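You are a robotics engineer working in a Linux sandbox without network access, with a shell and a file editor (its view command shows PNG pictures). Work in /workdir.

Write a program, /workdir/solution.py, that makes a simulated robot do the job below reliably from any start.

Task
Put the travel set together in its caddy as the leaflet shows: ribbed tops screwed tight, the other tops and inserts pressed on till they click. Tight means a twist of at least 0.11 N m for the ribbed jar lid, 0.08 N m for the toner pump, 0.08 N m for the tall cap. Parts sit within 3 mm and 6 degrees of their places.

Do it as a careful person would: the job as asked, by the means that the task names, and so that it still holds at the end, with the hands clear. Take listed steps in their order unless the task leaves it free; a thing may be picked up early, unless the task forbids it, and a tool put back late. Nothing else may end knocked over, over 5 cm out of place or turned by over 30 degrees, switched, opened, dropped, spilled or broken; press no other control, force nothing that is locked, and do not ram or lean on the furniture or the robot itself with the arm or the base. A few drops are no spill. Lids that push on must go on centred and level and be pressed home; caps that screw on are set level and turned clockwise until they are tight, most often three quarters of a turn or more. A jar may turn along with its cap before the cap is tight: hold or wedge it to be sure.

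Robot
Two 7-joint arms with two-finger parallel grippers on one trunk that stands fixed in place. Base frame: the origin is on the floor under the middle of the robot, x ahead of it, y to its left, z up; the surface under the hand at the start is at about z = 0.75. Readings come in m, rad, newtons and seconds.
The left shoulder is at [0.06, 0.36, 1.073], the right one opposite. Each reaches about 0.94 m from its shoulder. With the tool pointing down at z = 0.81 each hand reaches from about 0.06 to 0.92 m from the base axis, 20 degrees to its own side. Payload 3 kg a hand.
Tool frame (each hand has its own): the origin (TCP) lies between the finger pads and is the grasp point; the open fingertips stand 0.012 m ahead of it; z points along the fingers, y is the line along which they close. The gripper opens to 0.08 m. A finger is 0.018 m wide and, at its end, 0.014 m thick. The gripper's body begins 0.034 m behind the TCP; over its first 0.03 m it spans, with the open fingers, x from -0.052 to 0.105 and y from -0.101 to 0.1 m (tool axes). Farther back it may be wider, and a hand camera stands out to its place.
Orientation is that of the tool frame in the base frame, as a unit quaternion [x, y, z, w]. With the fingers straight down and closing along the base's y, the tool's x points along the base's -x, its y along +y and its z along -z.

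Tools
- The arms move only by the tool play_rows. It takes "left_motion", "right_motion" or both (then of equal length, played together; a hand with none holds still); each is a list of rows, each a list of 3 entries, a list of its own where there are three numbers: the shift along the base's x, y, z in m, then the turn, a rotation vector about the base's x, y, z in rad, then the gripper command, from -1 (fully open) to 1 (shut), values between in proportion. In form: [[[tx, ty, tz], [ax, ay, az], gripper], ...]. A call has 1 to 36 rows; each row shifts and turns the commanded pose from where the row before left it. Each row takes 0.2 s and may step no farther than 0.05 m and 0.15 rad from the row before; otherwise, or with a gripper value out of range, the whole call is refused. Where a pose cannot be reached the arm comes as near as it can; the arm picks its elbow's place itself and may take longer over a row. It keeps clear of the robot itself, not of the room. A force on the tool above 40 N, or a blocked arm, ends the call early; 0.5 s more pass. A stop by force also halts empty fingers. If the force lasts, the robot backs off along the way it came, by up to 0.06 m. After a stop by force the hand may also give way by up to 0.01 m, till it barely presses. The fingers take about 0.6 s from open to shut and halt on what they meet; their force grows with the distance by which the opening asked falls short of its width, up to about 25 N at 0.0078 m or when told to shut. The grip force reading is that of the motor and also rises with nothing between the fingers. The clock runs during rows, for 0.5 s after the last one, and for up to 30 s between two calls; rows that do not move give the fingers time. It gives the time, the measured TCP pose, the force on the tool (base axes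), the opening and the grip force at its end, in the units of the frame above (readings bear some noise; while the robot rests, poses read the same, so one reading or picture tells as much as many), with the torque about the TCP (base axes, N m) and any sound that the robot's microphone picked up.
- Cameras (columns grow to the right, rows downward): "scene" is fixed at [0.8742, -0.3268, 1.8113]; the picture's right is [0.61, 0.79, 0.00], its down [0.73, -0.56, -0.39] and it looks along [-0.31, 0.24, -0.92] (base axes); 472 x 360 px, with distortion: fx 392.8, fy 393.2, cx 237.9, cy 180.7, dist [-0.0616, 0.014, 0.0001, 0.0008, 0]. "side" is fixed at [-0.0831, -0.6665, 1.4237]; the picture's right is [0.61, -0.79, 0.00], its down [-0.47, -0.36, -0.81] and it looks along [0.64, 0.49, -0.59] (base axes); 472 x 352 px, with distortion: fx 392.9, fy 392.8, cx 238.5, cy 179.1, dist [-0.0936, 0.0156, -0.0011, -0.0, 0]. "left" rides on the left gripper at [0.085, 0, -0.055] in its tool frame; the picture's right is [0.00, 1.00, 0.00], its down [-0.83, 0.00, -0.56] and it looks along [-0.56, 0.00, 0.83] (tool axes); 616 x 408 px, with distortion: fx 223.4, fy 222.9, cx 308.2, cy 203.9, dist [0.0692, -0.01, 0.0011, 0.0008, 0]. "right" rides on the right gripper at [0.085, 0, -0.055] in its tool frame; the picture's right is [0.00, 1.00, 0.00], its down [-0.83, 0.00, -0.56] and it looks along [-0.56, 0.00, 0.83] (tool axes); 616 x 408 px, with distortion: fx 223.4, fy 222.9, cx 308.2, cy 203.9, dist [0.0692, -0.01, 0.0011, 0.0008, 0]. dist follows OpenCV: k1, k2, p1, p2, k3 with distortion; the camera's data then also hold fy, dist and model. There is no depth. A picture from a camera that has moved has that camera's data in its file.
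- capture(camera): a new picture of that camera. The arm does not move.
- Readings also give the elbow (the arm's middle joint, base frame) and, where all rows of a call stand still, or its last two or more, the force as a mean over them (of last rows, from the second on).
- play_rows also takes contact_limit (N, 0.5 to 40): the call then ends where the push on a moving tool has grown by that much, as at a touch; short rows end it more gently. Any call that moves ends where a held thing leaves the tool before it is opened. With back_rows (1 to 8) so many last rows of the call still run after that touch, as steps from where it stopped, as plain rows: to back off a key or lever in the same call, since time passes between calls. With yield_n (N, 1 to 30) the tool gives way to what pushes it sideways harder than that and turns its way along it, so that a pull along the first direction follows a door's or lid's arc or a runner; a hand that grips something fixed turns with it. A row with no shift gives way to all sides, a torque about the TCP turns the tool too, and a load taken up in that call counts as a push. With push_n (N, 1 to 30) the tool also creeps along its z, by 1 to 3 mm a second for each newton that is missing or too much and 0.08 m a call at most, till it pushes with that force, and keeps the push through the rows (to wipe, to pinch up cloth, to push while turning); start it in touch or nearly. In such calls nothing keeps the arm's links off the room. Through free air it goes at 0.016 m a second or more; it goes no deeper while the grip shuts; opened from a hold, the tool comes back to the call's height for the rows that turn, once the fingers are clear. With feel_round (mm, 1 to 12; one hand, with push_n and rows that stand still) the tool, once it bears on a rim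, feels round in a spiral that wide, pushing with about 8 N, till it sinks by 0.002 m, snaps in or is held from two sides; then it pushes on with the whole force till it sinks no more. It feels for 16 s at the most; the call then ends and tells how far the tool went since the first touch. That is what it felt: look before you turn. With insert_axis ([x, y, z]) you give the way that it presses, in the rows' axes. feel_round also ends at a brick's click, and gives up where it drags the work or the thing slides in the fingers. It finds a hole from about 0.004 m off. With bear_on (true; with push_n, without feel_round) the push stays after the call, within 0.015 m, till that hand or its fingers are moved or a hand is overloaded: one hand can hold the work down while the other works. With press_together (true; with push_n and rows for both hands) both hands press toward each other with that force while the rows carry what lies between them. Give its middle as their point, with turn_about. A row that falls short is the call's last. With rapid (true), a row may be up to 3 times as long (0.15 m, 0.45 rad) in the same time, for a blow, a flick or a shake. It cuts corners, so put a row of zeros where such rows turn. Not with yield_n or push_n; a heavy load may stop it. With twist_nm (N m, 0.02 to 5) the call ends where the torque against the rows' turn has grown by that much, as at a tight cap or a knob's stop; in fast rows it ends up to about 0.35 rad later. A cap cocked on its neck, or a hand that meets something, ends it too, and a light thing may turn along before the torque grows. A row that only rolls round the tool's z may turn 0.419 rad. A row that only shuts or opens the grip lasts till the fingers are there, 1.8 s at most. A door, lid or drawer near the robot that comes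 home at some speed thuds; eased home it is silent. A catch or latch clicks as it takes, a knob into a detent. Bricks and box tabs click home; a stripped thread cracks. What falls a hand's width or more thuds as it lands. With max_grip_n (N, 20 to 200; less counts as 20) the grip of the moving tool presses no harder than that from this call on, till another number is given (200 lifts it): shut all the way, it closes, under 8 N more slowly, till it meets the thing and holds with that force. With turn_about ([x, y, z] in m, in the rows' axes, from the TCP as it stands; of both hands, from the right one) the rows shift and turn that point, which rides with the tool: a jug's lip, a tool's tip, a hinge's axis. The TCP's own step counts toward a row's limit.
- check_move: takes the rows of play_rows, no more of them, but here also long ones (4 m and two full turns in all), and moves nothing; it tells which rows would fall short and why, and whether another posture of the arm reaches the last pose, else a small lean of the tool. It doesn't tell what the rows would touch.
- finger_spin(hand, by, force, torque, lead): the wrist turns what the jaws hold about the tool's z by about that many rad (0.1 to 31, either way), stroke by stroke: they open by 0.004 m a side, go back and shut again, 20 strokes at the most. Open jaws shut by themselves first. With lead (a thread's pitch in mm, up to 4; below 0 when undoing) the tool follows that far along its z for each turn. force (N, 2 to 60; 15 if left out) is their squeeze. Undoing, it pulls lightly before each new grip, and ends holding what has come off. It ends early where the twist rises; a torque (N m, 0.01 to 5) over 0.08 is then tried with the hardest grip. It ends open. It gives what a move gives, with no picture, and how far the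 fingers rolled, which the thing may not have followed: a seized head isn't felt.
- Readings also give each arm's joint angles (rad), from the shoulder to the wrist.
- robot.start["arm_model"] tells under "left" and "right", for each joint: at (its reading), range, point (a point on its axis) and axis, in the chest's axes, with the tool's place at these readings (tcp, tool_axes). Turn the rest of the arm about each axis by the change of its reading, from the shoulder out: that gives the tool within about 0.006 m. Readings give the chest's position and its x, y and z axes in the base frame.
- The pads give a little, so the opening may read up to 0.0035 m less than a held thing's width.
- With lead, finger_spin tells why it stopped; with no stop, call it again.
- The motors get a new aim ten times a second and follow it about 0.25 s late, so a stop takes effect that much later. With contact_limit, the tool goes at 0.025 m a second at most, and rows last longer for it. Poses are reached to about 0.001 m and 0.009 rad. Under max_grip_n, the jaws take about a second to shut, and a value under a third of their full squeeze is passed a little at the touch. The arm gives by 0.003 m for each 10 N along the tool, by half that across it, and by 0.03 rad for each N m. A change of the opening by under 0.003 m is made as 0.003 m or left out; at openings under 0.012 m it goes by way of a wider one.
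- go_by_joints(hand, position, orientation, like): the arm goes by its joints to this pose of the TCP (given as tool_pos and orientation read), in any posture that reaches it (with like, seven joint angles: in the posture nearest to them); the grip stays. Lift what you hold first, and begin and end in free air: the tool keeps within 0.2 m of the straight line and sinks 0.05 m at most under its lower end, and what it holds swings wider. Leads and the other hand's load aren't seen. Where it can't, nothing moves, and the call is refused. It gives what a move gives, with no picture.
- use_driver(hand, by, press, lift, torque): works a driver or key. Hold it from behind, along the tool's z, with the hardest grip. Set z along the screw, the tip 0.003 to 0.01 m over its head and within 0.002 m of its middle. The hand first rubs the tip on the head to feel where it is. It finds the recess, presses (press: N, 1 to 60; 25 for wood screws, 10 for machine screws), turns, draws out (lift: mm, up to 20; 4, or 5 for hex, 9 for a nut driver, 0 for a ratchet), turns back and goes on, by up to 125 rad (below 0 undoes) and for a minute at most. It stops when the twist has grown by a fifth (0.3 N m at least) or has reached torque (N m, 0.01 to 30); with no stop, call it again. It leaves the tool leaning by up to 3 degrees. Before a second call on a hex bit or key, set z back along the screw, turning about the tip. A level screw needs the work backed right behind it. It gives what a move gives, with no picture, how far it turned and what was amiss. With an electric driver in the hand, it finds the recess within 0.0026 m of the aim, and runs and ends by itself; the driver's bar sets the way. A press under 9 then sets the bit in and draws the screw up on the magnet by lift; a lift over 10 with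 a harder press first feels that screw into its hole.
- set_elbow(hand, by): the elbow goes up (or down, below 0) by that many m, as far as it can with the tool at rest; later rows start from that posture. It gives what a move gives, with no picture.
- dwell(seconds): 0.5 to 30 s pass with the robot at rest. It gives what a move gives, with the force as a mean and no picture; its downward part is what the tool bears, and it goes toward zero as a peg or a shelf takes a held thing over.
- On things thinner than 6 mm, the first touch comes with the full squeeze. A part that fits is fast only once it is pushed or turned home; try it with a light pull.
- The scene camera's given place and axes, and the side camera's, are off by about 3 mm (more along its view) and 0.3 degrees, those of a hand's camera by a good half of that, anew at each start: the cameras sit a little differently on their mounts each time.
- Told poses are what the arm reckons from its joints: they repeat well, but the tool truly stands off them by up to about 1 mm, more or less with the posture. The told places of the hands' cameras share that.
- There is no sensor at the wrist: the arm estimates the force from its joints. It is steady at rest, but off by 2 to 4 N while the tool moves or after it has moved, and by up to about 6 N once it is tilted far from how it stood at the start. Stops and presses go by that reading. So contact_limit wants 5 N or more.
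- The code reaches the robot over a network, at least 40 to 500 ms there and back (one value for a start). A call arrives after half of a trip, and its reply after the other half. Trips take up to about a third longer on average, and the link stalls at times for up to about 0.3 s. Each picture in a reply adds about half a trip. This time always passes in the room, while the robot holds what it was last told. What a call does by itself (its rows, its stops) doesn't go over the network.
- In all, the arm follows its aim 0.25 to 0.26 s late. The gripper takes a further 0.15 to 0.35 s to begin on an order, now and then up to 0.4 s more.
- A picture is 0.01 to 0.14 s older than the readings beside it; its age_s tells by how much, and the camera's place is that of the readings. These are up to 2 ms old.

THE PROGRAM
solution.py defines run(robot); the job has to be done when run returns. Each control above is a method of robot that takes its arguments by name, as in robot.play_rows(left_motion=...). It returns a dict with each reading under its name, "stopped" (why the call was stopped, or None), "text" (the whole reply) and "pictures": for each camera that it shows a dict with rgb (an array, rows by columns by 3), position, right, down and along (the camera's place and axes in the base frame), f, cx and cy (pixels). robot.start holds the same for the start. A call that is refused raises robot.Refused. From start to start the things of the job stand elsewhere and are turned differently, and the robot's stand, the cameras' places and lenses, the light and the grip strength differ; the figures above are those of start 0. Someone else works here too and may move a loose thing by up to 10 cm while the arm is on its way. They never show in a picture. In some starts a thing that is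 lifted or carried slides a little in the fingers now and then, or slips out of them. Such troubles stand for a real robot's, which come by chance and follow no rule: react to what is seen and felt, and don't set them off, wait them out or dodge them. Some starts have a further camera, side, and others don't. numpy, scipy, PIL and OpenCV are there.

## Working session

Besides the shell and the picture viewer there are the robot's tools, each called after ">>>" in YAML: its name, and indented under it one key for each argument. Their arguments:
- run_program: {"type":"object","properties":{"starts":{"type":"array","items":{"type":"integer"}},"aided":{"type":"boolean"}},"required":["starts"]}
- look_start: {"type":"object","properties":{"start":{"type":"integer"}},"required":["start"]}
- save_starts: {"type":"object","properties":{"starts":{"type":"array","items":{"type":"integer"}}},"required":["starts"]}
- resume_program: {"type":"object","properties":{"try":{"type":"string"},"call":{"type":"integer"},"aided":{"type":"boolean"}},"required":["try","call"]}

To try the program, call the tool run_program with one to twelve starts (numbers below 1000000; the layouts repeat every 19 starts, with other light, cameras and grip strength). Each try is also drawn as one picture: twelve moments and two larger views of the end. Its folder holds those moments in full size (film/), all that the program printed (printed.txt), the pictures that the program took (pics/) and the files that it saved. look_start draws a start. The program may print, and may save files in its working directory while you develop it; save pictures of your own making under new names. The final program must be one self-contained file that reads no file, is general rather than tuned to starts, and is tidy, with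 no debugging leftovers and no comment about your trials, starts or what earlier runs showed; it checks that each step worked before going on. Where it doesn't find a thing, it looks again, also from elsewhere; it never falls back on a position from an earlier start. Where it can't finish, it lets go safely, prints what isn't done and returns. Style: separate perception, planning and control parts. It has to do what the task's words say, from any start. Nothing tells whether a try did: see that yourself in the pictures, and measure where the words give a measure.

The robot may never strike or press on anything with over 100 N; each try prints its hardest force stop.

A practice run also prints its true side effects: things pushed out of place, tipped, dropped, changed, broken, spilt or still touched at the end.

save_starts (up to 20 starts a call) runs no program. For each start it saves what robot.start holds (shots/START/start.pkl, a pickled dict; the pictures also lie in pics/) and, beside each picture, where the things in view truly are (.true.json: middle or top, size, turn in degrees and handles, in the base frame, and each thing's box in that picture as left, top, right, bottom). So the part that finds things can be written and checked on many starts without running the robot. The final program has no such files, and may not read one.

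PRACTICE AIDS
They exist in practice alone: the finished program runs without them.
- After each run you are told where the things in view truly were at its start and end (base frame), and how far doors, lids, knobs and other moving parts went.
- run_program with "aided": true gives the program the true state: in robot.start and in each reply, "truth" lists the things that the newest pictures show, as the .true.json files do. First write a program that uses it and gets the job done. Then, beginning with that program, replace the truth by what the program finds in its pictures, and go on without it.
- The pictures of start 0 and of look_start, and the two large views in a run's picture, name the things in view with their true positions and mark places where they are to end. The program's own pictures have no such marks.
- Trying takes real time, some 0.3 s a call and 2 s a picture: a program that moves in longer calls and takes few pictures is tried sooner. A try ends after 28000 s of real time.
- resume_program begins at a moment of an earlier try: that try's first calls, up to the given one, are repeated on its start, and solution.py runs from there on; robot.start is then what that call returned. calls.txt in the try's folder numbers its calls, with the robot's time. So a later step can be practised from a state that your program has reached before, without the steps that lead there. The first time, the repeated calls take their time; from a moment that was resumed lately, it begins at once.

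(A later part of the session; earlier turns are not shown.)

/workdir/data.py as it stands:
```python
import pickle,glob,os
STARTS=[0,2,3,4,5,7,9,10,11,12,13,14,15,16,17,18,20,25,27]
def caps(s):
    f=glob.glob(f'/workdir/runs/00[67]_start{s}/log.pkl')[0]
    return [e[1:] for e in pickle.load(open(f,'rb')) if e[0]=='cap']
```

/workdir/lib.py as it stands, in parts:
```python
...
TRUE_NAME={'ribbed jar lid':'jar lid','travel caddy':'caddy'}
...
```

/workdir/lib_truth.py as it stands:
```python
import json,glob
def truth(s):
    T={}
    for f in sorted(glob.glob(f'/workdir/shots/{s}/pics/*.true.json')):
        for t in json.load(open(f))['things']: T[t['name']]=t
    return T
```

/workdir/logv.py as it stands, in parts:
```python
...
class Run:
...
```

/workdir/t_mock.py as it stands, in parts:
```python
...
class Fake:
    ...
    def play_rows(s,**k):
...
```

```bash
cd /workdir; cat lib.py; ls runs/029_start13 runs/029_start13/film
```

```text
import sys,glob,json,pickle,time
def use(*names):
    g=sys._getframe(1).f_globals
    for n in names:
        f=glob.glob(f'/workdir/src/{n}*.py')[0]; exec(compile(open(f).read(),f,'exec'),g)
import numpy as np, cv2
np.set_printoptions(linewidth=200,suppress=True,precision=2)
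from data import *
from lib_truth import truth
from dev import save,sheet
def loadpic(path):
    p=json.load(open(path[:-4]+'.json')); p['rgb']=cv2.imread(path)[...,::-1].copy(); return p
def zoom(img,box,k,marks=(),gain=1.0,gamma=1.0):
    x0,y0,x1,y1=box; M=np.array([[k,0,-x0*k+(k-1)/2],[0,k,-y0*k+(k-1)/2]],float)
    o=cv2.warpAffine(np.clip(255*(np.clip(img*gain,0,255)/255.)**gamma,0,255).astype(np.uint8),M,(int((x1-x0)*k),int((y1-y0)*k)),flags=cv2.INTER_CUBIC)
    for uv,col in marks:
        for u,v in uv@M[:,:2].T+M[:,2]: cv2.circle(o,(int(u*16),int(v*16)),14,col,-1,cv2.LINE_AA,4)
    return o
def truth_pose(t,S):
    import numpy as np
    T=np.eye(4); T[:3,3]=t['centre']; T[2,3]-=S.height/2
    a=np.radians(t.get('yaw',0) or 0); T[:2,:2]=[[np.cos(a),-np.sin(a)],[np.sin(a),np.cos(a)]]
    return T
def crop(v,P,half,size=300,marks=(),gain=1.0,gamma=0.8):
    c=v.project(np.array(P)); r=half*223/((np.array(P)-v.eye)@v.camera[:3,2])
    im=zoom(v.image,(c[0]-r,c[1]-r,c[0]+r+1,c[1]+r+1),size/2/r,marks,gain,gamma)
    return im[:size,:size]
TRUE_NAME={'ribbed jar lid':'jar lid','travel caddy':'caddy'}
def truths(s):
    return {TRUE_NAME.get(n,n):t for n,t in truth(s%19).items()}
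_views={}
def views(s,g,tags=('over','survey','calib')):
    if s not in _views:
        C=caps(s); out=[]
        for h in g['HANDS']:
            V=[g['View'](p,h,0.08) for hh,tag,o,p in C if hh==h and o[h+'_width']>0.07 and tag!='calib']
            M,sup=g['find_mount'](V)
            out+=[(tag,g['View'](p,h,o[h+'_width'],M)) for hh,tag,o,p in C if hh==h]
        _views[s]=out
    return [v for tag,v in _views[s] if tag in tags]
runs/029_start13:
calls.txt
film
film.png
log.pkl
pics
printed.txt
solution.py

runs/029_start13/film:
00_0s.png
01_34s.png
02_79s.png
03_116s.png
04_149s.png
05_214s.png
06_267s.png
07_382s.png
08_480s.png
09_667s.png
10_782s.png
11_913s.png
```

```bash
cd /workdir; cat > t.py <<'EOF'
from logv import *
R=Run('29_13')
for e in R.log:
    if e['op']=='call' and 110<=e.get('call',0)<=175 and e['reply'].get('truth'):
        o=e['reply']; tt={TRUE_NAME.get(t['name'],t['name']):t for t in o['truth']}
        print(e['call'],e['name'],(np.array(o['right_tool_pos'])*1000).round(1),[(n,tt[n]['centre'],tt[n]['tilt'],tt[n].get('yaw')) for n in ('jar lid','square jar','cream refill') if n in tt])
print(tt['square jar'])
EOF
python t.py | cut -c1-250; cat runs/029_start13/calls.txt | sed -n 120,124p | cut -c1-600
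```

```text
110 play_rows [263.  153.7 834.6] [('jar lid', [0.263, 0.094, 0.767], 0, 52.0), ('square jar', [0.328, 0.0, 0.776], 0, 178.0), ('cream refill', [0.328, 0.0, 0.783], 0, 27.0)]
120 220.6 s capture
121 222.0 s play_rows
122 225.5 s play_rows
123 226.5 s play_rows
124 228.1 s play_rowsTraceback (most recent call last):
  File "/workdir/t.py", line 6, in <module>
    print(e['call'],e['name'],(np.array(o['right_tool_pos'])*1000).round(1),[(n,tt[n]['centre'],tt[n]['tilt'],tt[n].get('yaw')) for n in ('jar lid','square jar','cream refill') if n in tt])
                                        ~^^^^^^^^^^^^^^^^^^
KeyError: 'right_tool_pos'
```

```bash
cd /workdir; cat > t.py <<'EOF'
from logv import *
R=Run('29_13')
for e in R.log:
    if e['op']=='call' and 110<=e.get('call',0)<=175 and e['reply'].get('truth'):
        o=e['reply']; tt={TRUE_NAME.get(t['name'],t['name']):t for t in o['truth']}
        if 'right_tool_pos' in o: P=(np.array(o['right_tool_pos'])*1000).round(1)
        else: print(e['call'],P,[(n[:3],tt[n]['centre'],tt[n]['tilt'],tt[n].get('yaw')) for n in ('jar lid','square jar','cream refill') if n in tt])
print(tt['square jar'])
EOF
python t.py | cut -c1-250; cat runs/029_start13/pics/120_right.json; ls runs/029_start13/pics | sed -n 60,70p
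```

```text
111 [263.  153.7 834.6] [('jar', [0.263, 0.094, 0.767], 0, 52.0), ('squ', [0.328, 0.0, 0.776], 0, 178.0), ('cre', [0.328, 0.0, 0.783], 0, 27.0)]
113 [263.7  93.  819.5] [('jar', [0.263, 0.094, 0.767], 0, 52.0), ('squ', [0.328, 0.0, 0.776], 0, 178.0), ('cre', [0.328, 0.0, 0.783], 0, 27.0)]
118 [346.   57.7 860.1] [('jar', [0.346, 0.057, 0.853], 1, 33.0), ('squ', [0.328, 0.0, 0.776], 0, 178.0), ('cre', [0.328, 0.0, 0.783], 0, 27.0)]
120 [327.5   0.4 845.2] [('jar', [0.327, 0.001, 0.838], 1, 33.0), ('squ', [0.328, 0.0, 0.776], 0, 178.0), ('cre', [0.328, 0.0, 0.783], 0, 27.0)]
125 [347.3  57.1 860.1] [('jar', [0.347, 0.057, 0.853], 0, 33.0), ('squ', [0.328, 0.0, 0.776], 0, 178.0), ('cre', [0.328, 0.0, 0.783], 0, 27.0)]
127 [327.5   0.3 845.3] [('jar', [0.327, 0.0, 0.838], 0, 33.0), ('squ', [0.328, 0.0, 0.776], 0, 178.0), ('cre', [0.328, 0.0, 0.783], 0, 27.0)]
132 [346.2  58.3 860.1] [('jar', [0.346, 0.058, 0.852], 0, 33.0), ('squ', [0.328, 0.0, 0.776], 0, 178.0), ('cre', [0.328, 0.0, 0.783], 0, 27.0)]
134 [327.4   0.4 844.8] [('jar', [0.328, 0.0, 0.837], 0, 33.0), ('squ', [0.328, 0.0, 0.776], 0, 178.0), ('cre', [0.328, 0.0, 0.783], 0, 27.0)]
139 [258.5 155.7 804.9] [('jar', [0.258, 0.155, 0.798], 1, 51.0), ('squ', [0.328, 0.0, 0.776], 0, 178.0), ('cre', [0.328, 0.0, 0.783], 0, 27.0)]
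145 [228.7 207.5 834.3] [('jar', [0.259, 0.155, 0.767], 0, 51.0), ('squ', [0.328, 0.0, 0.776], 0, 178.0), ('cre', [0.328, 0.0, 0.783], 0, 27.0)]
147 [259.  156.4 819.7] [('jar', [0.259, 0.155, 0.767], 0, 51.0), ('squ', [0.328, 0.0, 0.776], 0, 178.0), ('cre', [0.328, 0.0, 0.783], 0, 27.0)]
152 [316.1  59.7 859.9] [('jar', [0.316, 0.059, 0.853], 0, 33.0), ('squ', [0.328, 0.0, 0.776], 0, 178.0), ('cre', [0.328, 0.0, 0.783], 0, 27.0)]
154 [328.6   0.3 844.2] [('jar', [0.329, 0.0, 0.837], 0, 33.0), ('squ', [0.328, 0.0, 0.776], 0, 178.0), ('cre', [0.328, 0.0, 0.783], 0, 27.0)]
159 [299.5  54.1 859.4] [('jar', [0.299, 0.054, 0.853], 0, 49.0), ('squ', [0.328, 0.0, 0.776], 0, 178.0), ('cre', [0.328, 0.0, 0.783], 0, 27.0)]
161 [329.    0.9 845.2] [('jar', [0.329, 0.0, 0.838], 0, 50.0), ('squ', [0.328, 0.0, 0.776], 0, 178.0), ('cre', [0.328, 0.0, 0.783], 0, 27.0)]
174 [329.    1.1 853.7] [('jar', [0.328, 0.001, 0.801], 0, 151.0), ('squ', [0.328, 0.001, 0.776], 0, 179.0), ('cre', [0.328, 0.001, 0.783], 0, 28.0)]
{'name': 'square jar', 'centre': [0.328, 0.001, 0.776], 'size': [0.048, 0.048, 0.041], 'yaw': 179.0, 'tilt': 0, 'foot_top_z': [0.756, 0.797]}
{"position": [0.2704, 0.2981, 0.8754], "right": [-0.1239, 0.9923, -0.0028], "down": [0.821, 0.1042, 0.5613], "along": [0.5573, 0.0673, -0.8276], "f": 223.4, "cx": 308.2, "cy": 203.9, "fy": 222.9, "dist": [0.0692, -0.01, 0.0011, 0.0008, 0], "model": "radial", "age_s": 0.037}092_right.png
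098_right.json
098_right.png
100_right.json
100_right.png
102_right.json
102_right.png
108_right.json
108_right.png
110_right.json
110_right.png
```

```bash
cd /workdir; ls runs; grep -l -i "lid" runs/0*/printed.txt; cat runs/029_start13/printed.txt | head -30
```

```text
002_start0
003_start0
004_start0
004_start13
004_start4
005_start0
006_start0
006_start1
006_start10
006_start11
006_start2
006_start3
006_start4
006_start5
006_start6
006_start7
006_start8
006_start9
007_start12
007_start13
007_start14
007_start15
007_start16
007_start17
007_start18
007_start20
007_start25
007_start27
008_start0
009_start0
010_start0
011_start0
012_start0
013_start0
014_start0
015_start0
016_start0
017_start0
018_start0
019_start0
020_start0
021_start0
022_start0
023_start0
024_start0
025_start0
026_start0
027_start0
028_start0
029_start0
029_start11
029_start13
029_start3
029_start4
029_start7
runs/002_start0/printed.txt
runs/005_start0/printed.txt
runs/008_start0/printed.txt
runs/011_start0/printed.txt
runs/012_start0/printed.txt
runs/029_start13/printed.txt
runs/029_start3/printed.txt
Setback: the square jar slipped out of the right hand.
Setback: the jar lid does not go in.
Setback: the talc shaker slipped out of the left hand.
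Setback: the left hand did not get through.
Setback: the left hand did not get through.
Setback: the left hand did not get through.
Setback: the left hand did not get through.
Setback: the left hand did not get through.
Setback: the left hand did not get through.
Setback: the left hand did not get through.
Setback: the left hand did not get through.
Setback: the left hand did not get through.
Setback: the place for the ball holder is not to be seen.
Not done: brush handle, brush head, wide cover, ball holder, toner pump, talc cap, roller ball, pump button, tall cap, narrow cover.
t=913 calls=531 cpu=117
```

```bash
cd /workdir; for r in 008 009 010 011 012; do echo == $r; grep -n -i "lid" runs/${r}_start0/printed.txt | cut -c1-260 | head -24; done; cut -c1-200 runs/009_start0/printed.txt | head -30
```

```text
== 008
11:lid on jar (foot 19 under) 819.4:0.3 818.3:0.3 817.2:0.5 816.4:0.2 815.7:0.4 815.3:1.8 815.1:2.5 812.2:0.0 811.3:1.0 811.2:3.5 811.2:3.7 811.1:5.8 811.1:7.7 811.1:9.5
== 009
== 010
== 011
2:[('square jar', 168.0, 0.776), ('ribbed jar lid', 122.0, 0.8)]
4:[('square jar', 158.0, 0.776), ('ribbed jar lid', 111.0, 0.8)]
6:[('square jar', 140.0, 0.776), ('ribbed jar lid', 93.0, 0.8)]
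8:[('square jar', 102.0, 0.776), ('ribbed jar lid', 56.0, 0.8)]
10:[('square jar', 55.0, 0.776), ('ribbed jar lid', 9.0, 0.8)]
== 012
2:caddy -92.0 jar 176.0 lid -129.0 rel 55
4:caddy -92.0 jar 175.0 lid 150.0 rel -25
5:caddy -92.0 jar 174.0 lid 146.0 rel -28 t=188 p=[549.4 -97.6 803. ] cz=803.0 yaw=15.5 F=[ 0.4  0.7 13.6] Mz=0.01 w=47.5 
6:caddy -92.0 jar 174.0 lid 141.0 rel -33 t=190 p=[549.6 -98.2 802.8] cz=802.8 yaw=11.1 F=[-0.8  1.2 14.4] Mz=-0.02 w=47.5 
7:caddy -93.0 jar 173.0 lid 137.0 rel -36 t=192 p=[549.6 -98.1 802.8] cz=802.8 yaw=6.8 F=[ 0.9  0.4 12.8] Mz=0.03 w=47.5 
8:caddy -93.0 jar 172.0 lid 132.0 rel -40 t=195 p=[549.8 -98.1 802.7] cz=802.7 yaw=2.1 F=[-0.6  1.  14.2] Mz=0.10 w=47.5 
9:caddy -93.0 jar 172.0 lid 128.0 rel -44 t=197 p=[549.9 -98.1 802.7] cz=802.7 yaw=-2.4 F=[-0.3  1.3 12.5] Mz=0.13 w=47.5 
10:caddy -93.0 jar 172.0 lid 125.0 rel -47 t=199 p=[550.  -98.1 802.4] cz=802.4 yaw=-6.3 F=[-0.4  1.1 12.4] Mz=0.51 w=47.5 
11:caddy -93.0 jar 172.0 lid 125.0 rel -47 t=202 p=[549.8 -98.1 801.4] cz=801.4 yaw=-10.9 F=[-0.4  0.8 12.5] Mz=0.52 w=47.9 
12:caddy -93.0 jar 172.0 lid 125.0 rel -47 t=204 p=[550.  -98.2 800.3] cz=800.3 yaw=-15.6 F=[-1.2  1.1 14.2] Mz=0.44 w=47.5 
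13:caddy -93.0 jar 171.0 lid 125.0 rel -46 t=206 p=[549.6 -98.2 800.2] cz=800.2 yaw=-20.1 F=[-0.4  0.6 13.9] Mz=0.53 w=47.1 
14:caddy -93.0 jar 171.0 lid 125.0 rel -46 t=209 p=[549.4 -97.9 800.2] cz=800.2 yaw=-24.1 F=[ 0.7 -1.1 12.7] Mz=0.84 w=47.1 
15:caddy -96.0 jar 168.0 lid 121.0 rel -47 t=211 p=[548.  -99.2 800.1] cz=800.1 yaw=-28.5 F=[-4.1 -0.5 13.6] Mz=0.92 w=47.1 
16:caddy -101.0 jar 163.0 lid 117.0 rel -46 t=213 p=[548.1 -98.8 800.1] cz=800.1 yaw=-33.2 F=[-2.9 -1.6 14. ] Mz=0.86 w=47.1 
17:caddy -105.0 jar 159.0 lid 113.0 rel -46 t=216 p=[548.1 -99.6 800.1] cz=800.1 yaw=-38.1 F=[-3.3 -2.  14.6] Mz=0.76 w=47.1 
18:caddy -108.0 jar 156.0 lid 109.0 rel -47 t=218 p=[548.7 -98.5 800.2] cz=800.2 yaw=-42.3 F=[-2.  -1.9 13.9] Mz=0.88 w=47.5 
19:caddy -108.0 jar 156.0 lid 110.0 rel -46
dict_keys(['stopped', 'text', 'time_s', 'left_tool_pos', 'left_orientation', 'left_wrist_force', 'left_torque', 'left_width', 'left_grasp_force', 'left_joint angles', 'left_elbow', 'right_tool_pos', '
time_s: 151.3
left_tool_pos: [0.5484, -0.0972, 0.8099]
left_orientation: [0.784, 0.62, 0.001, 0.003]
left_wrist_force: [0.8, -0.1, 5.0]
left_torque: [-0.24, 0.05, 0.04]
left_width: 0.0475
left_grasp_force: 19.1
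left_joint angles: [0.295, 0.805, 0.517, 1.702, -0.534, 0.773, -0.735]
left_elbow: [0.3139, 0.2401, 1.24]
right_tool_pos: [0.4198, -0.5796, 1.0604]
right_orientation: [-0.001, 1.0, 0.0, 0.0]
right_wrist_force: [-0.5, 0.3, 0.4]
right_torque: [-0.17, -0.16, -0.09]
right_width: 0.0802
right_grasp_force: 0.0
right_joint angles: [-0.255, -0.384, -0.278, 2.487, -0.12, 1.028, -0.452]
right_elbow: [0.0108, -0.3709, 1.396]
left joints allow a turn about the tool's z of: [3.142, -3.665]
chest position: [-0.0002, -0.0, 1.0732]
chest axes: [[1.0, 0.0, 0.0001], [0.0, 1.0, 0.0], [-0.0001, 0.0, 1.0]]
regrip t=161 p=[548.2 -97.  807.9] cz=809.9 yaw=129.9 F=[0.5 0.5 0. ] Mz=-0.07 w=47.1 
24.8
125:0.03/807.7 119:-0.01/807.7 113:-0.06/807.6 107:-0.09/807.6 102:-0.01/807.5 96:0.10/807.5 90:0.01/807.5 84:-0.10/807.4 79:-0.08/807.3 73:-0.03/807.6 71:-0.09/807.5left hand out of reach, approached
time_s: 215.2
left_tool_pos: [0.5484, -0.0969, 0.8071]
left_orientation: [-0.581, 0.814, -0.005, 0.0]
left_wrist_force: [-1.1, -1.1, 4.5]
left_torque: [0.06, 0.03, -0.09]
left_width: 0.0471
```

```bash
cd /workdir; cat > t.py <<'EOF'
from logv import *
R=Run('29_13')
for e in R.log:
    if e['op']=='call' and e.get('call',0) in (164,170,171):
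        o=e['reply']; print('\n'.join(l for l in o['text'].split('\n') if not l.startswith(('left','chest'))))
EOF
python t.py | cut -c1-400
```

```text
time_s: 287.2
right_tool_pos: [0.3278, 0.0007, 0.8089]
right_orientation: [0.23, 0.973, 0.001, -0.001]
right_wrist_force: [2.4, -3.6, 4.0]
right_torque: [-0.03, 0.01, 0.0]
right_width: 0.0472
right_grasp_force: 38.8
right_joint angles: [0.878, 0.271, 0.047, 2.557, -0.037, 0.314, 1.422]
right_elbow: [0.1619, -0.2311, 1.3551]
right joints allow a turn about the tool's z of: [1.396, -5.76]
time_s: 304.0
right_tool_pos: [0.3283, 0.0008, 0.809]
right_orientation: [0.975, -0.224, 0.002, 0.0]
right_wrist_force: [-1.5, 1.5, 1.8]
right_torque: [0.05, -0.1, -0.03]
right_width: 0.047
right_grasp_force: 38.9
right_joint angles: [0.215, 0.351, 0.62, 2.527, -0.581, 0.379, -1.339]
right_elbow: [0.218, -0.277, 1.3469]
right joints allow a turn about the tool's z of: [4.538, -2.618]
stopped in row 14 (right hand): the torque grew by the amount asked; the commanded pose is now the measured one
time_s: 305.5
right_tool_pos: [0.3283, 0.0009, 0.809]
right_orientation: [0.954, -0.298, 0.003, 0.0]
right_wrist_force: [-0.5, -1.0, 0.5]
right_torque: [0.2, -0.06, -0.03]
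right_width: 0.047
right_grasp_force: 38.8
right_joint angles: [0.246, 0.344, 0.592, 2.529, -0.553, 0.374, -1.203]
right_elbow: [0.2141, -0.274, 1.347]
right joints allow a turn about the tool's z of: [4.538, -2.793]
stopped in row 3 (right hand): the torque grew by the amount asked; the commanded pose is now the measured one
```

View /workdir/runs/029_start13/film.png

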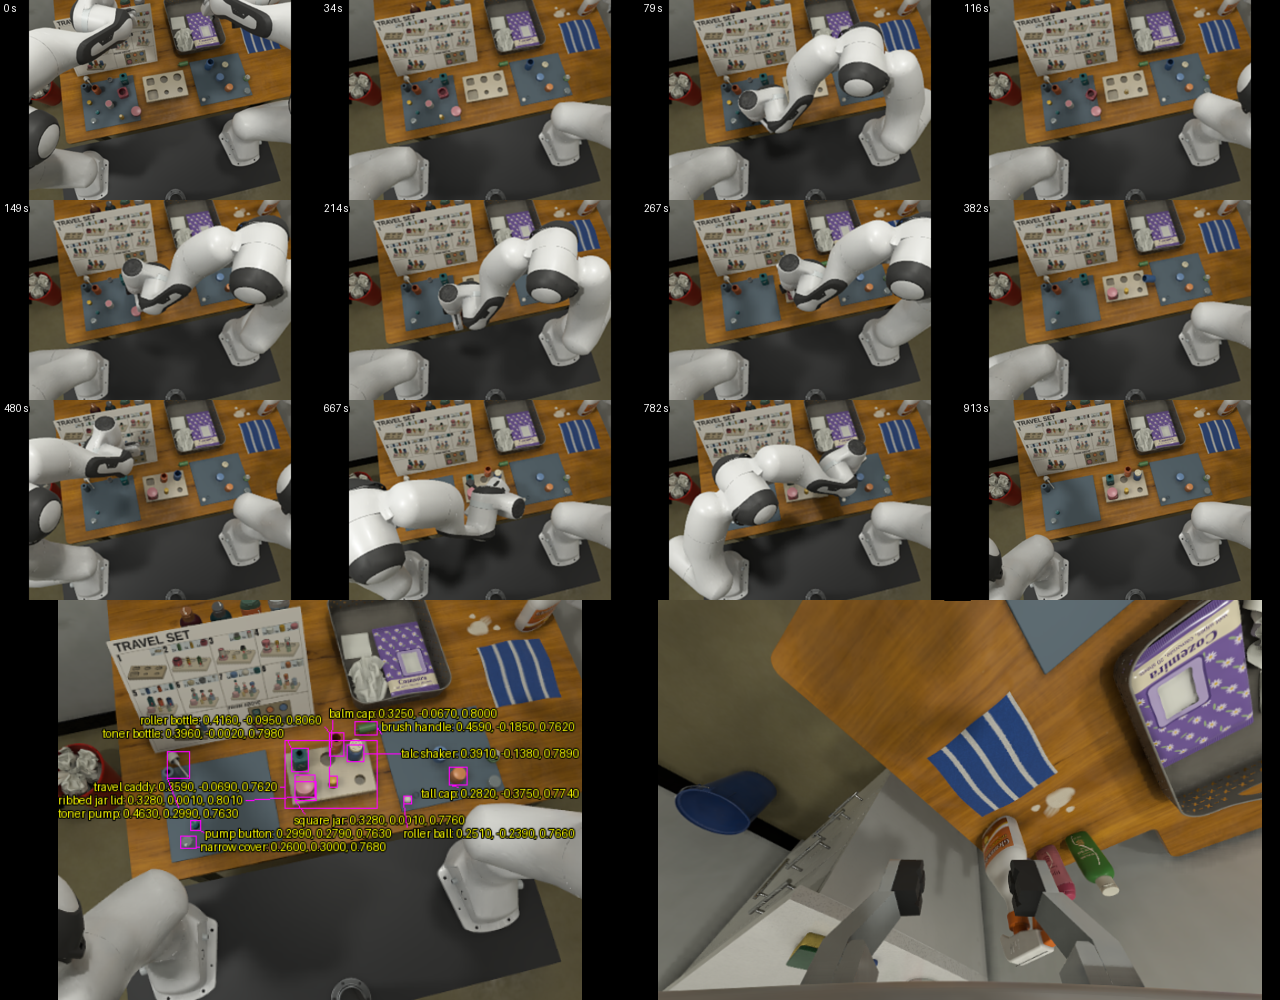

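```bash
cd /workdir; cp solution.py tmp/solution_029.py; cat > solution.py <<'EOF'
import numpy as np
def run(robot):
    def tt(o):
        d={t['name']:t for t in o['truth']}
        return ' '.join('%s %s z%.3f t%s'%(n[:8],d[n]['yaw'],d[n]['centre'][2],d[n]['tilt']) for n in ('travel caddy','square jar','ribbed jar lid') if n in d)
    for i in range(8):
        o=robot.play_rows(right_motion=[[[0,0,0],[0,0,-0.07],1]]*(1 if i<4 else 3)+[[[0,0,0],[0,0,0],1]]*3,push_n=12)
        print(i,np.round(o['right_tool_pos'],4),o['right_wrist_force'],o['right_torque'][2],o['stopped'],tt(robot.capture(camera='right')))
EOF
```

```text
(no output)
```

>>> resume_program:
  try: "runs/029_start13"
  call: 171
  aided: true

```text
start 13: the program ran to its end; ended at 320 s after 16 calls; force stops 0; side effects: ts jar lid is still touched; picture: runs/030_start13/film.png
truly, at the start (base frame, m): travel caddy middle [0.359, -0.069, 0.762], turned -92.0 degrees; square jar middle [0.367, 0.14, 0.776], turned -173.0 degrees; cream refill middle [0.321, 0.213, 0.779], turned 71.0 degrees; toner bottle middle [0.428, 0.121, 0.798], turned -91.0 degrees; lip balm middle [0.249, 0.166, 0.781], turned 170.0 degrees; roller bottle middle [0.406, 0.263, 0.788], turned -169.0 degrees; roller ball middle [0.251, -0.239, 0.766], turned 48.0 degrees; talc shaker middle [0.417, -0.309, 0.789], turned 142.0 degrees; brush handle middle [0.459, -0.185, 0.762], turned -177.0 degrees; ribbed jar lid middle [0.263, 0.094, 0.767], turned 52.0 degrees; toner pump middle [0.463, 0.299, 0.763], turned -152.0 degrees; pump button middle [0.299, 0.279, 0.763], turned 123.0 degrees; narrow cover middle [0.26, 0.3, 0.768], turned -92.0 degrees; balm cap middle [0.355, 0.309,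 0.767], turned -113.0 degrees; ball holder middle [0.449, 0.193, 0.766], turned -104.0 degrees; tall cap middle [0.282, -0.375, 0.774], turned 28.0 degrees
truly, at the end (base frame, m): travel caddy middle [0.36, -0.068, 0.762], turned -92.0 degrees; square jar middle [0.329, 0.002, 0.776], turned 178.0 degrees; cream refill middle [0.329, 0.001, 0.783], turned 27.0 degrees; toner bottle middle [0.428, 0.121, 0.798], turned -91.0 degrees; lip balm middle [0.325, -0.067, 0.781], turned 153.0 degrees; roller bottle middle [0.406, 0.263, 0.788], turned -169.0 degrees; roller ball middle [0.251, -0.239, 0.766], turned 48.0 degrees; talc shaker middle [0.417, -0.309, 0.789], turned 142.0 degrees; brush handle middle [0.459, -0.185, 0.762], turned -177.0 degrees; ribbed jar lid middle [0.329, 0.002, 0.801], turned 87.0 degrees; toner pump middle [0.463, 0.299, 0.763], turned -152.0 degrees; pump button middle [0.299, 0.279, 0.763], turned 123.0 degrees; narrow cover middle [0.26, 0.3, 0.768], turned -92.0 degrees; balm cap middle [0.325, -0.067, 0.8], turned -62.0 degrees; ball holder middle [0.449, 0.193, 0.766], turned -104.0 degrees; tall cap middle [0.282, -0.375, 0.774], turned 28.0 degrees
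0 [0.3284 0.0014 0.8086] [-1.8, -2.0, 11.8] 0.22 None travel c -92.0 z0.762 t0 square j 179.0 z0.776 t0 ribbed j 148.0 z0.801 t0
1 [0.3285 0.0015 0.8085] [-3.2, -5.2, 12.8] 0.16 None travel c -92.0 z0.762 t0 square j 178.0 z0.776 t0 ribbed j 143.0 z0.801 t0
2 [0.3286 0.0016 0.8085] [-4.8, -2.0, 11.9] 0.09 None travel c -92.0 z0.762 t0 square j 178.0 z0.776 t0 ribbed j 139.0 z0.801 t0
3 [0.3288 0.0016 0.8085] [-1.4, -3.8, 11.2] 0.0 None travel c -92.0 z0.762 t0 square j 178.0 z0.776 t0 ribbed j 135.0 z0.801 t0
4 [0.3289 0.0016 0.8084] [-2.7, -4.6, 13.2] -0.01 None travel c -92.0 z0.762 t0 square j 178.0 z0.776 t0 ribbed j 123.0 z0.801 t0
5 [0.329  0.0016 0.8083] [-0.9, -3.0, 11.3] 0.18 None travel c -92.0 z0.762 t0 square j 178.0 z0.776 t0 ribbed j 112.0 z0.801 t0
6 [0.329  0.0017 0.8082] [-2.7, -3.9, 12.4] -0.11 None travel c -92.0 z0.762 t0 square j 178.0 z0.776 t0 ribbed j 99.0 z0.801 t0
7 [0.329  0.0016 0.8081] [-3.2, -1.7, 11.3] 0.09 None travel c -92.0 z0.762 t0 square j 178.0 z0.776 t0 ribbed j 87.0 z0.801 t0
```

```bash
cd /workdir
for s in 3 7; do echo "=== $s"; python logv.py 29_$s | grep -v 'grip_seen.*d=\[0. 0. 0.\]' | cut -c1-170 | grep -v 'follow_socket.*True\|check_seated.*True' | awk 'NR>5' | head -48; done
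```

```text
=== 3
27 t51 next_move brush handle -> brush handle right lean 0 w24 seat cpu 0
31 t75 confirm brush handle True: e=[-0.2 -1.  -0.2] tilt 0/0 -> e=[ 0.1  0.2 -0.2] tilt 0/0
34 t82 insert ['right', 'seat']  (12s)
38 t88 grip_seen brush handle d=[ 0.6 -0.1 -0.3] rot 2.5
43 t97 seen_seated brush handle e=[ 0.2  0.3 -0.1] tilt 3/0
43 t97 next_move lip balm -> lip balm left lean 0 w19 seat cpu 0
48 t110 confirm lip balm True: e=[-0.8 -0.9 -0.9] tilt 0/0 -> e=[ 0.  -0.4 -0.6] tilt 0/0
51 t117 insert ['left', 'seat']  (21s)
68 t141 seen_seated lip balm e=[-0.9  0.4 -0.8] tilt 0/0
68 t141 next_move square jar -> square jar right lean 0 w47 seat cpu 0
75 t156 confirm square jar True: e=[-0.3 -0.9  0.2] tilt 0/0 -> e=[ 0.5 -0.2  0.3] tilt 0/0
78 t163 insert ['right', 'seat']  (15s)
89 t181 seen_seated square jar e=[ 0.2 -0.7  0.6] tilt 1/0
89 t181 next_move brush head -> brush head right lean 10 w32 seat cpu 0
93 t188 confirm brush head True: p=[ 469. -555.  765.] tilt 10 -> p=[ 469. -554.  765.] tilt 12
96 t194 insert ['right', 'seat']  ERR Setback('the brush head does not go in') (31s)
117 t225 set_down ['right', 'floor']  (11s)
123 t236 next_move brush head -> brush head right lean 0 w32 seat cpu 0
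127 t240 confirm brush head True: p=[ 469. -348.  768.] tilt 0 -> p=[ 469. -349.  768.] tilt 0
130 t247 insert ['right', 'seat']  ERR Setback('the brush head does not go in') (30s)
134 t252 grip_seen brush head d=[ 0.  -0.1 -1.6] rot 0.9
151 t277 set_down ['right', 'floor']  (11s)
157 t287 next_move brush head -> brush head right lean 0 w32 seat cpu 0
161 t292 confirm brush head True: p=[ 469. -348.  768.] tilt 0 -> p=[ 469. -348.  768.] tilt 0
164 t299 insert ['right', 'seat']  ERR Setback('the brush head does not go in') (29s)
185 t328 set_down ['right', 'floor']  (11s)
191 t339 next_move brush head -> brush head right lean 0 w32 seat cpu 0
195 t344 confirm brush head True: p=[ 469. -348.  768.] tilt 0 -> p=[ 469. -348.  768.] tilt 0
198 t351 insert ['right', 'seat']  ERR Setback('the brush head does not go in') (30s)
219 t381 set_down ['right', 'floor']  ERR Setback('the right hand did not get through') (4s)
220 t385 set_down ['right', 'floor']  ERR Setback('the right hand did not get through') (2s)
221 t387 set_down ['right', 'floor']  ERR Setback('the right hand did not get through') (2s)
222 t390 set_down ['right', 'floor']  ERR Setback('the right hand did not get through') (2s)
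223 t392 set_down ['right', 'floor']  ERR Setback('the right hand did not get through') (3s)
224 t395 set_down ['right', 'floor']  ERR Setback('the right hand did not get through') (2s)
225 t397 set_down ['right', 'floor']  ERR Setback('the right hand did not get through') (2s)
226 t400 set_down ['right', 'floor']  ERR Setback('the right hand did not get through') (2s)
227 t402 set_down ['right', 'floor']  ERR Setback('the right hand did not get through') (2s)
228 t404 set_down ['right', 'floor']  ERR Setback('the right hand did not get through') (2s)
229 t407 set_down ['right', 'floor']  ERR Setback('the right hand did not get through') (2s)
230 t409 set_down ['right', 'floor']  ERR Setback('the right hand did not get through') (2s)
231 t412 set_down ['right', 'floor']  ERR Setback('the right hand did not get through') (2s)
232 t414 set_down ['right', 'floor']  ERR Setback('the right hand did not get through') (2s)
233 t417 set_down ['right', 'floor']  ERR Setback('the right hand did not get through') (2s)
234 t419 set_down ['right', 'floor']  ERR Setback('the right hand did not get through') (2s)
235 t422 set_down ['right', 'floor']  ERR Setback('the right hand did not get through') (2s)
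236 t424 set_down ['right', 'floor']  ERR Setback('the right hand did not get through') (2s)
237 t426 set_down ['right', 'floor']  ERR Setback('the right hand did not get through') (2s)
=== 7
29 t58 next_move brush handle -> brush handle right lean 0 w24 seat cpu 0
33 t85 confirm brush handle True: e=[0.1 0.4 0.1] tilt 0/0 -> e=[0.8 0.2 0.2] tilt 0/0
36 t92 insert ['right', 'seat']  (12s)
40 t98 grip_seen brush handle d=[ 0.1  0.  -0.6] rot 2.6
46 t109 seen_seated brush handle e=[ 0.6 -0.3  0.7] tilt 0/0
46 t109 next_move lip balm -> lip balm left lean 0 w19 seat cpu 0
51 t124 confirm lip balm True: e=[ 0.3  0.2 -0.1] tilt 0/0 -> e=[ 0.9 -0.4 -0.3] tilt 0/0
54 t131 insert ['left', 'seat']  (12s)
63 t147 seen_seated lip balm e=[ 0.4  0.1 -0.3] tilt 1/0
63 t147 next_move square jar -> square jar right lean 0 w47 seat cpu 0
68 t165 confirm square jar True: e=[0.4 0.  1. ] tilt 0/0 -> e=[0.6 0.  1. ] tilt 0/0
71 t173 insert ['right', 'seat']  (14s)
80 t190 seen_seated square jar e=[ 0.1 -0.5  1.1] tilt 1/0
80 t190 place ['brush head']  ERR KeyError('brush head') (211s)
80 t190 next_move brush head -> brush head right lean 0 w32 seat cpu 0
84 t197 confirm brush head True: p=[ 564. -494.  768.] tilt 0 -> p=[ 565. -494.  768.] tilt 0
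87 t205 insert ['right', 'seat']  ERR Setback('the brush head does not go in') (39s)
91 t212 grip_seen brush head d=[ 0.4  0.  -1.9] rot 0.8
110 t244 set_down ['right', 'floor']  (11s)
116 t255 next_move brush head -> brush head right lean 0 w32 seat cpu 0
120 t261 confirm brush head True: p=[ 457. -297.  768.] tilt 0 -> p=[ 457. -295.  768.] tilt 0
123 t269 insert ['right', 'seat']  ERR Setback('the brush head does not go in') (34s)
127 t275 grip_seen brush head d=[-2.   0.  -1.4] rot 9.1
144 t303 set_down ['right', 'floor']  (12s)
150 t315 next_move brush head -> brush head right lean 0 w32 seat cpu 0
154 t320 confirm brush head True: p=[ 457. -296.  768.] tilt 0 -> p=[ 457. -296.  771.] tilt 8
157 t328 insert ['right', 'seat']  ERR Setback('the brush head does not go in') (52s)
168 t345 follow_socket brush head False caddy [-0.1 -0.1 -0. ] e=[-0.1  0.2 -0.5] tilt  brush handle [-0.  -0.2 -0. ] e=[  0.7  -0.6 -22.7] ti
174 t355 find_caddy [] True (0s)
188 t380 set_down ['right', 'floor']  ERR Setback('the right hand did not get through') (3s)
189 t383 set_down ['right', 'floor']  ERR Setback('the right hand did not get through') (3s)
190 t386 set_down ['right', 'floor']  ERR Setback('the right hand did not get through') (3s)
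191 t388 set_down ['right', 'floor']  (8s)
196 t396 next_move brush head -> brush head right lean 0 w32 seat cpu 0
196 t396 pick []  ERR KeyError('brush head') (4s)
200 t401 check_neighbours {'brush head'}
200 t401 confirm brush head None: none -> none
```

```bash
cd /workdir; for s in 4 0; do echo "=== $s"; python logv.py 29_$s | grep -v 'grip_seen.*d=\[0. 0. 0.\]' | cut -c1-170 | grep -v 'follow_socket.*True\|check_seated.*True' | awk 'NR>5' | grep -v 'brush head' | head -30; done; for s in 0 3 4 7 11 13; do python logv.py 29_$s 0 100 c | grep -o ' w[0-9.]* g[0-9]* ' | awk '{print $2}' | sort | uniq -c | sort -rn | head -4 | tr '\n' ' '; echo; done
```

```text
=== 4
29 t47 place ['brush handle']  ERR KeyError('brush handle') (77s)
29 t47 next_move brush handle -> brush handle right lean 0 w23 floor cpu 2
33 t77 confirm brush handle True: e=[ 0.4  0.5 -0.5] tilt 90/90 -> e=[-0.2  0.3  0. ] tilt 90/90
36 t83 set_down ['right', 'floor']  (8s)
42 t91 next_move brush handle -> brush handle right lean 50 w23 floor cpu 4
46 t99 confirm brush handle True: e=[-0.7  0.3 -0.3] tilt 90/90 -> e=[-0.  -0.  -0.6] tilt 90/90
49 t105 set_down ['right', 'floor']  (14s)
      REFUSED go_by_joints it found no way there; nothing moved
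54 t112 grip_seen brush handle d=[-2.1  0.   1.7] rot 3.0
58 t119 next_move brush handle -> brush handle right lean 0 w24 seat cpu 0
58 t119 pick []  ERR KeyError('brush handle') (5s)
62 t124 check_neighbours {'brush handle'}
62 t124 confirm brush handle None: none -> none
=== 0
27 t54 next_move brush handle -> brush handle right lean 0 w24 seat cpu 1
31 t82 confirm brush handle True: e=[-0.9 -0.4 -0.1] tilt 0/0 -> e=[-0.7 -0.1  0.4] tilt 0/0
34 t89 insert ['right', 'seat']  (21s)
50 t113 seen_seated brush handle e=[-0.4 -0.1  0.1] tilt 1/0
50 t113 next_move lip balm -> lip balm left lean 0 w19 seat cpu 0
55 t128 confirm lip balm True: e=[ 0.1  0.  -0.6] tilt 0/0 -> e=[ 0.3  0.2 -0.3] tilt 0/0
58 t135 insert ['left', 'seat']  (13s)
68 t152 seen_seated lip balm e=[ 0.5 -0.  -0.4] tilt 0/0
68 t152 next_move square jar -> square jar right lean 0 w47 seat cpu 0
75 t168 confirm square jar True: e=[ 0.3 -0.   0.3] tilt 0/0 -> e=[-0.8 -0.2  0.6] tilt 0/0
78 t176 insert ['right', 'seat']  (12s)
87 t191 seen_seated square jar e=[-0.7  0.1  0.6] tilt 1/0
119 t244 set_down ['right', 'floor']  (12s)
153 t304 set_down ['right', 'floor']  (11s)
187 t359 set_down ['right', 'floor']  (11s)
221 t415 set_down ['right', 'floor']  (11s)
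255 t470 set_down ['right', 'floor']  (11s)
289 t524 set_down ['right', 'floor']  (11s)
302 t548 insert ['right', 'seat']  (19s)
321 t578 place ['cream refill']  ERR KeyError('cream refill') (13s)
321 t578 next_move cream refill -> cream refill left lean 0 w33 seat cpu 0
321 t578 pick []  ERR KeyError('cream refill') (13s)
326 t591 check_neighbours {'cream refill'}
326 t591 confirm cream refill None: none -> none
     37 g0      28 g25       2 g26 
     37 g0      27 g43       3 g42 
     29 g0      11 g38       2 g39 
     37 g0      24 g29       3 g30       3 g28 
     40 g0      26 g44       1 g45       1 g43 
     43 g0      20 g39       2 g40       1 g28 
```

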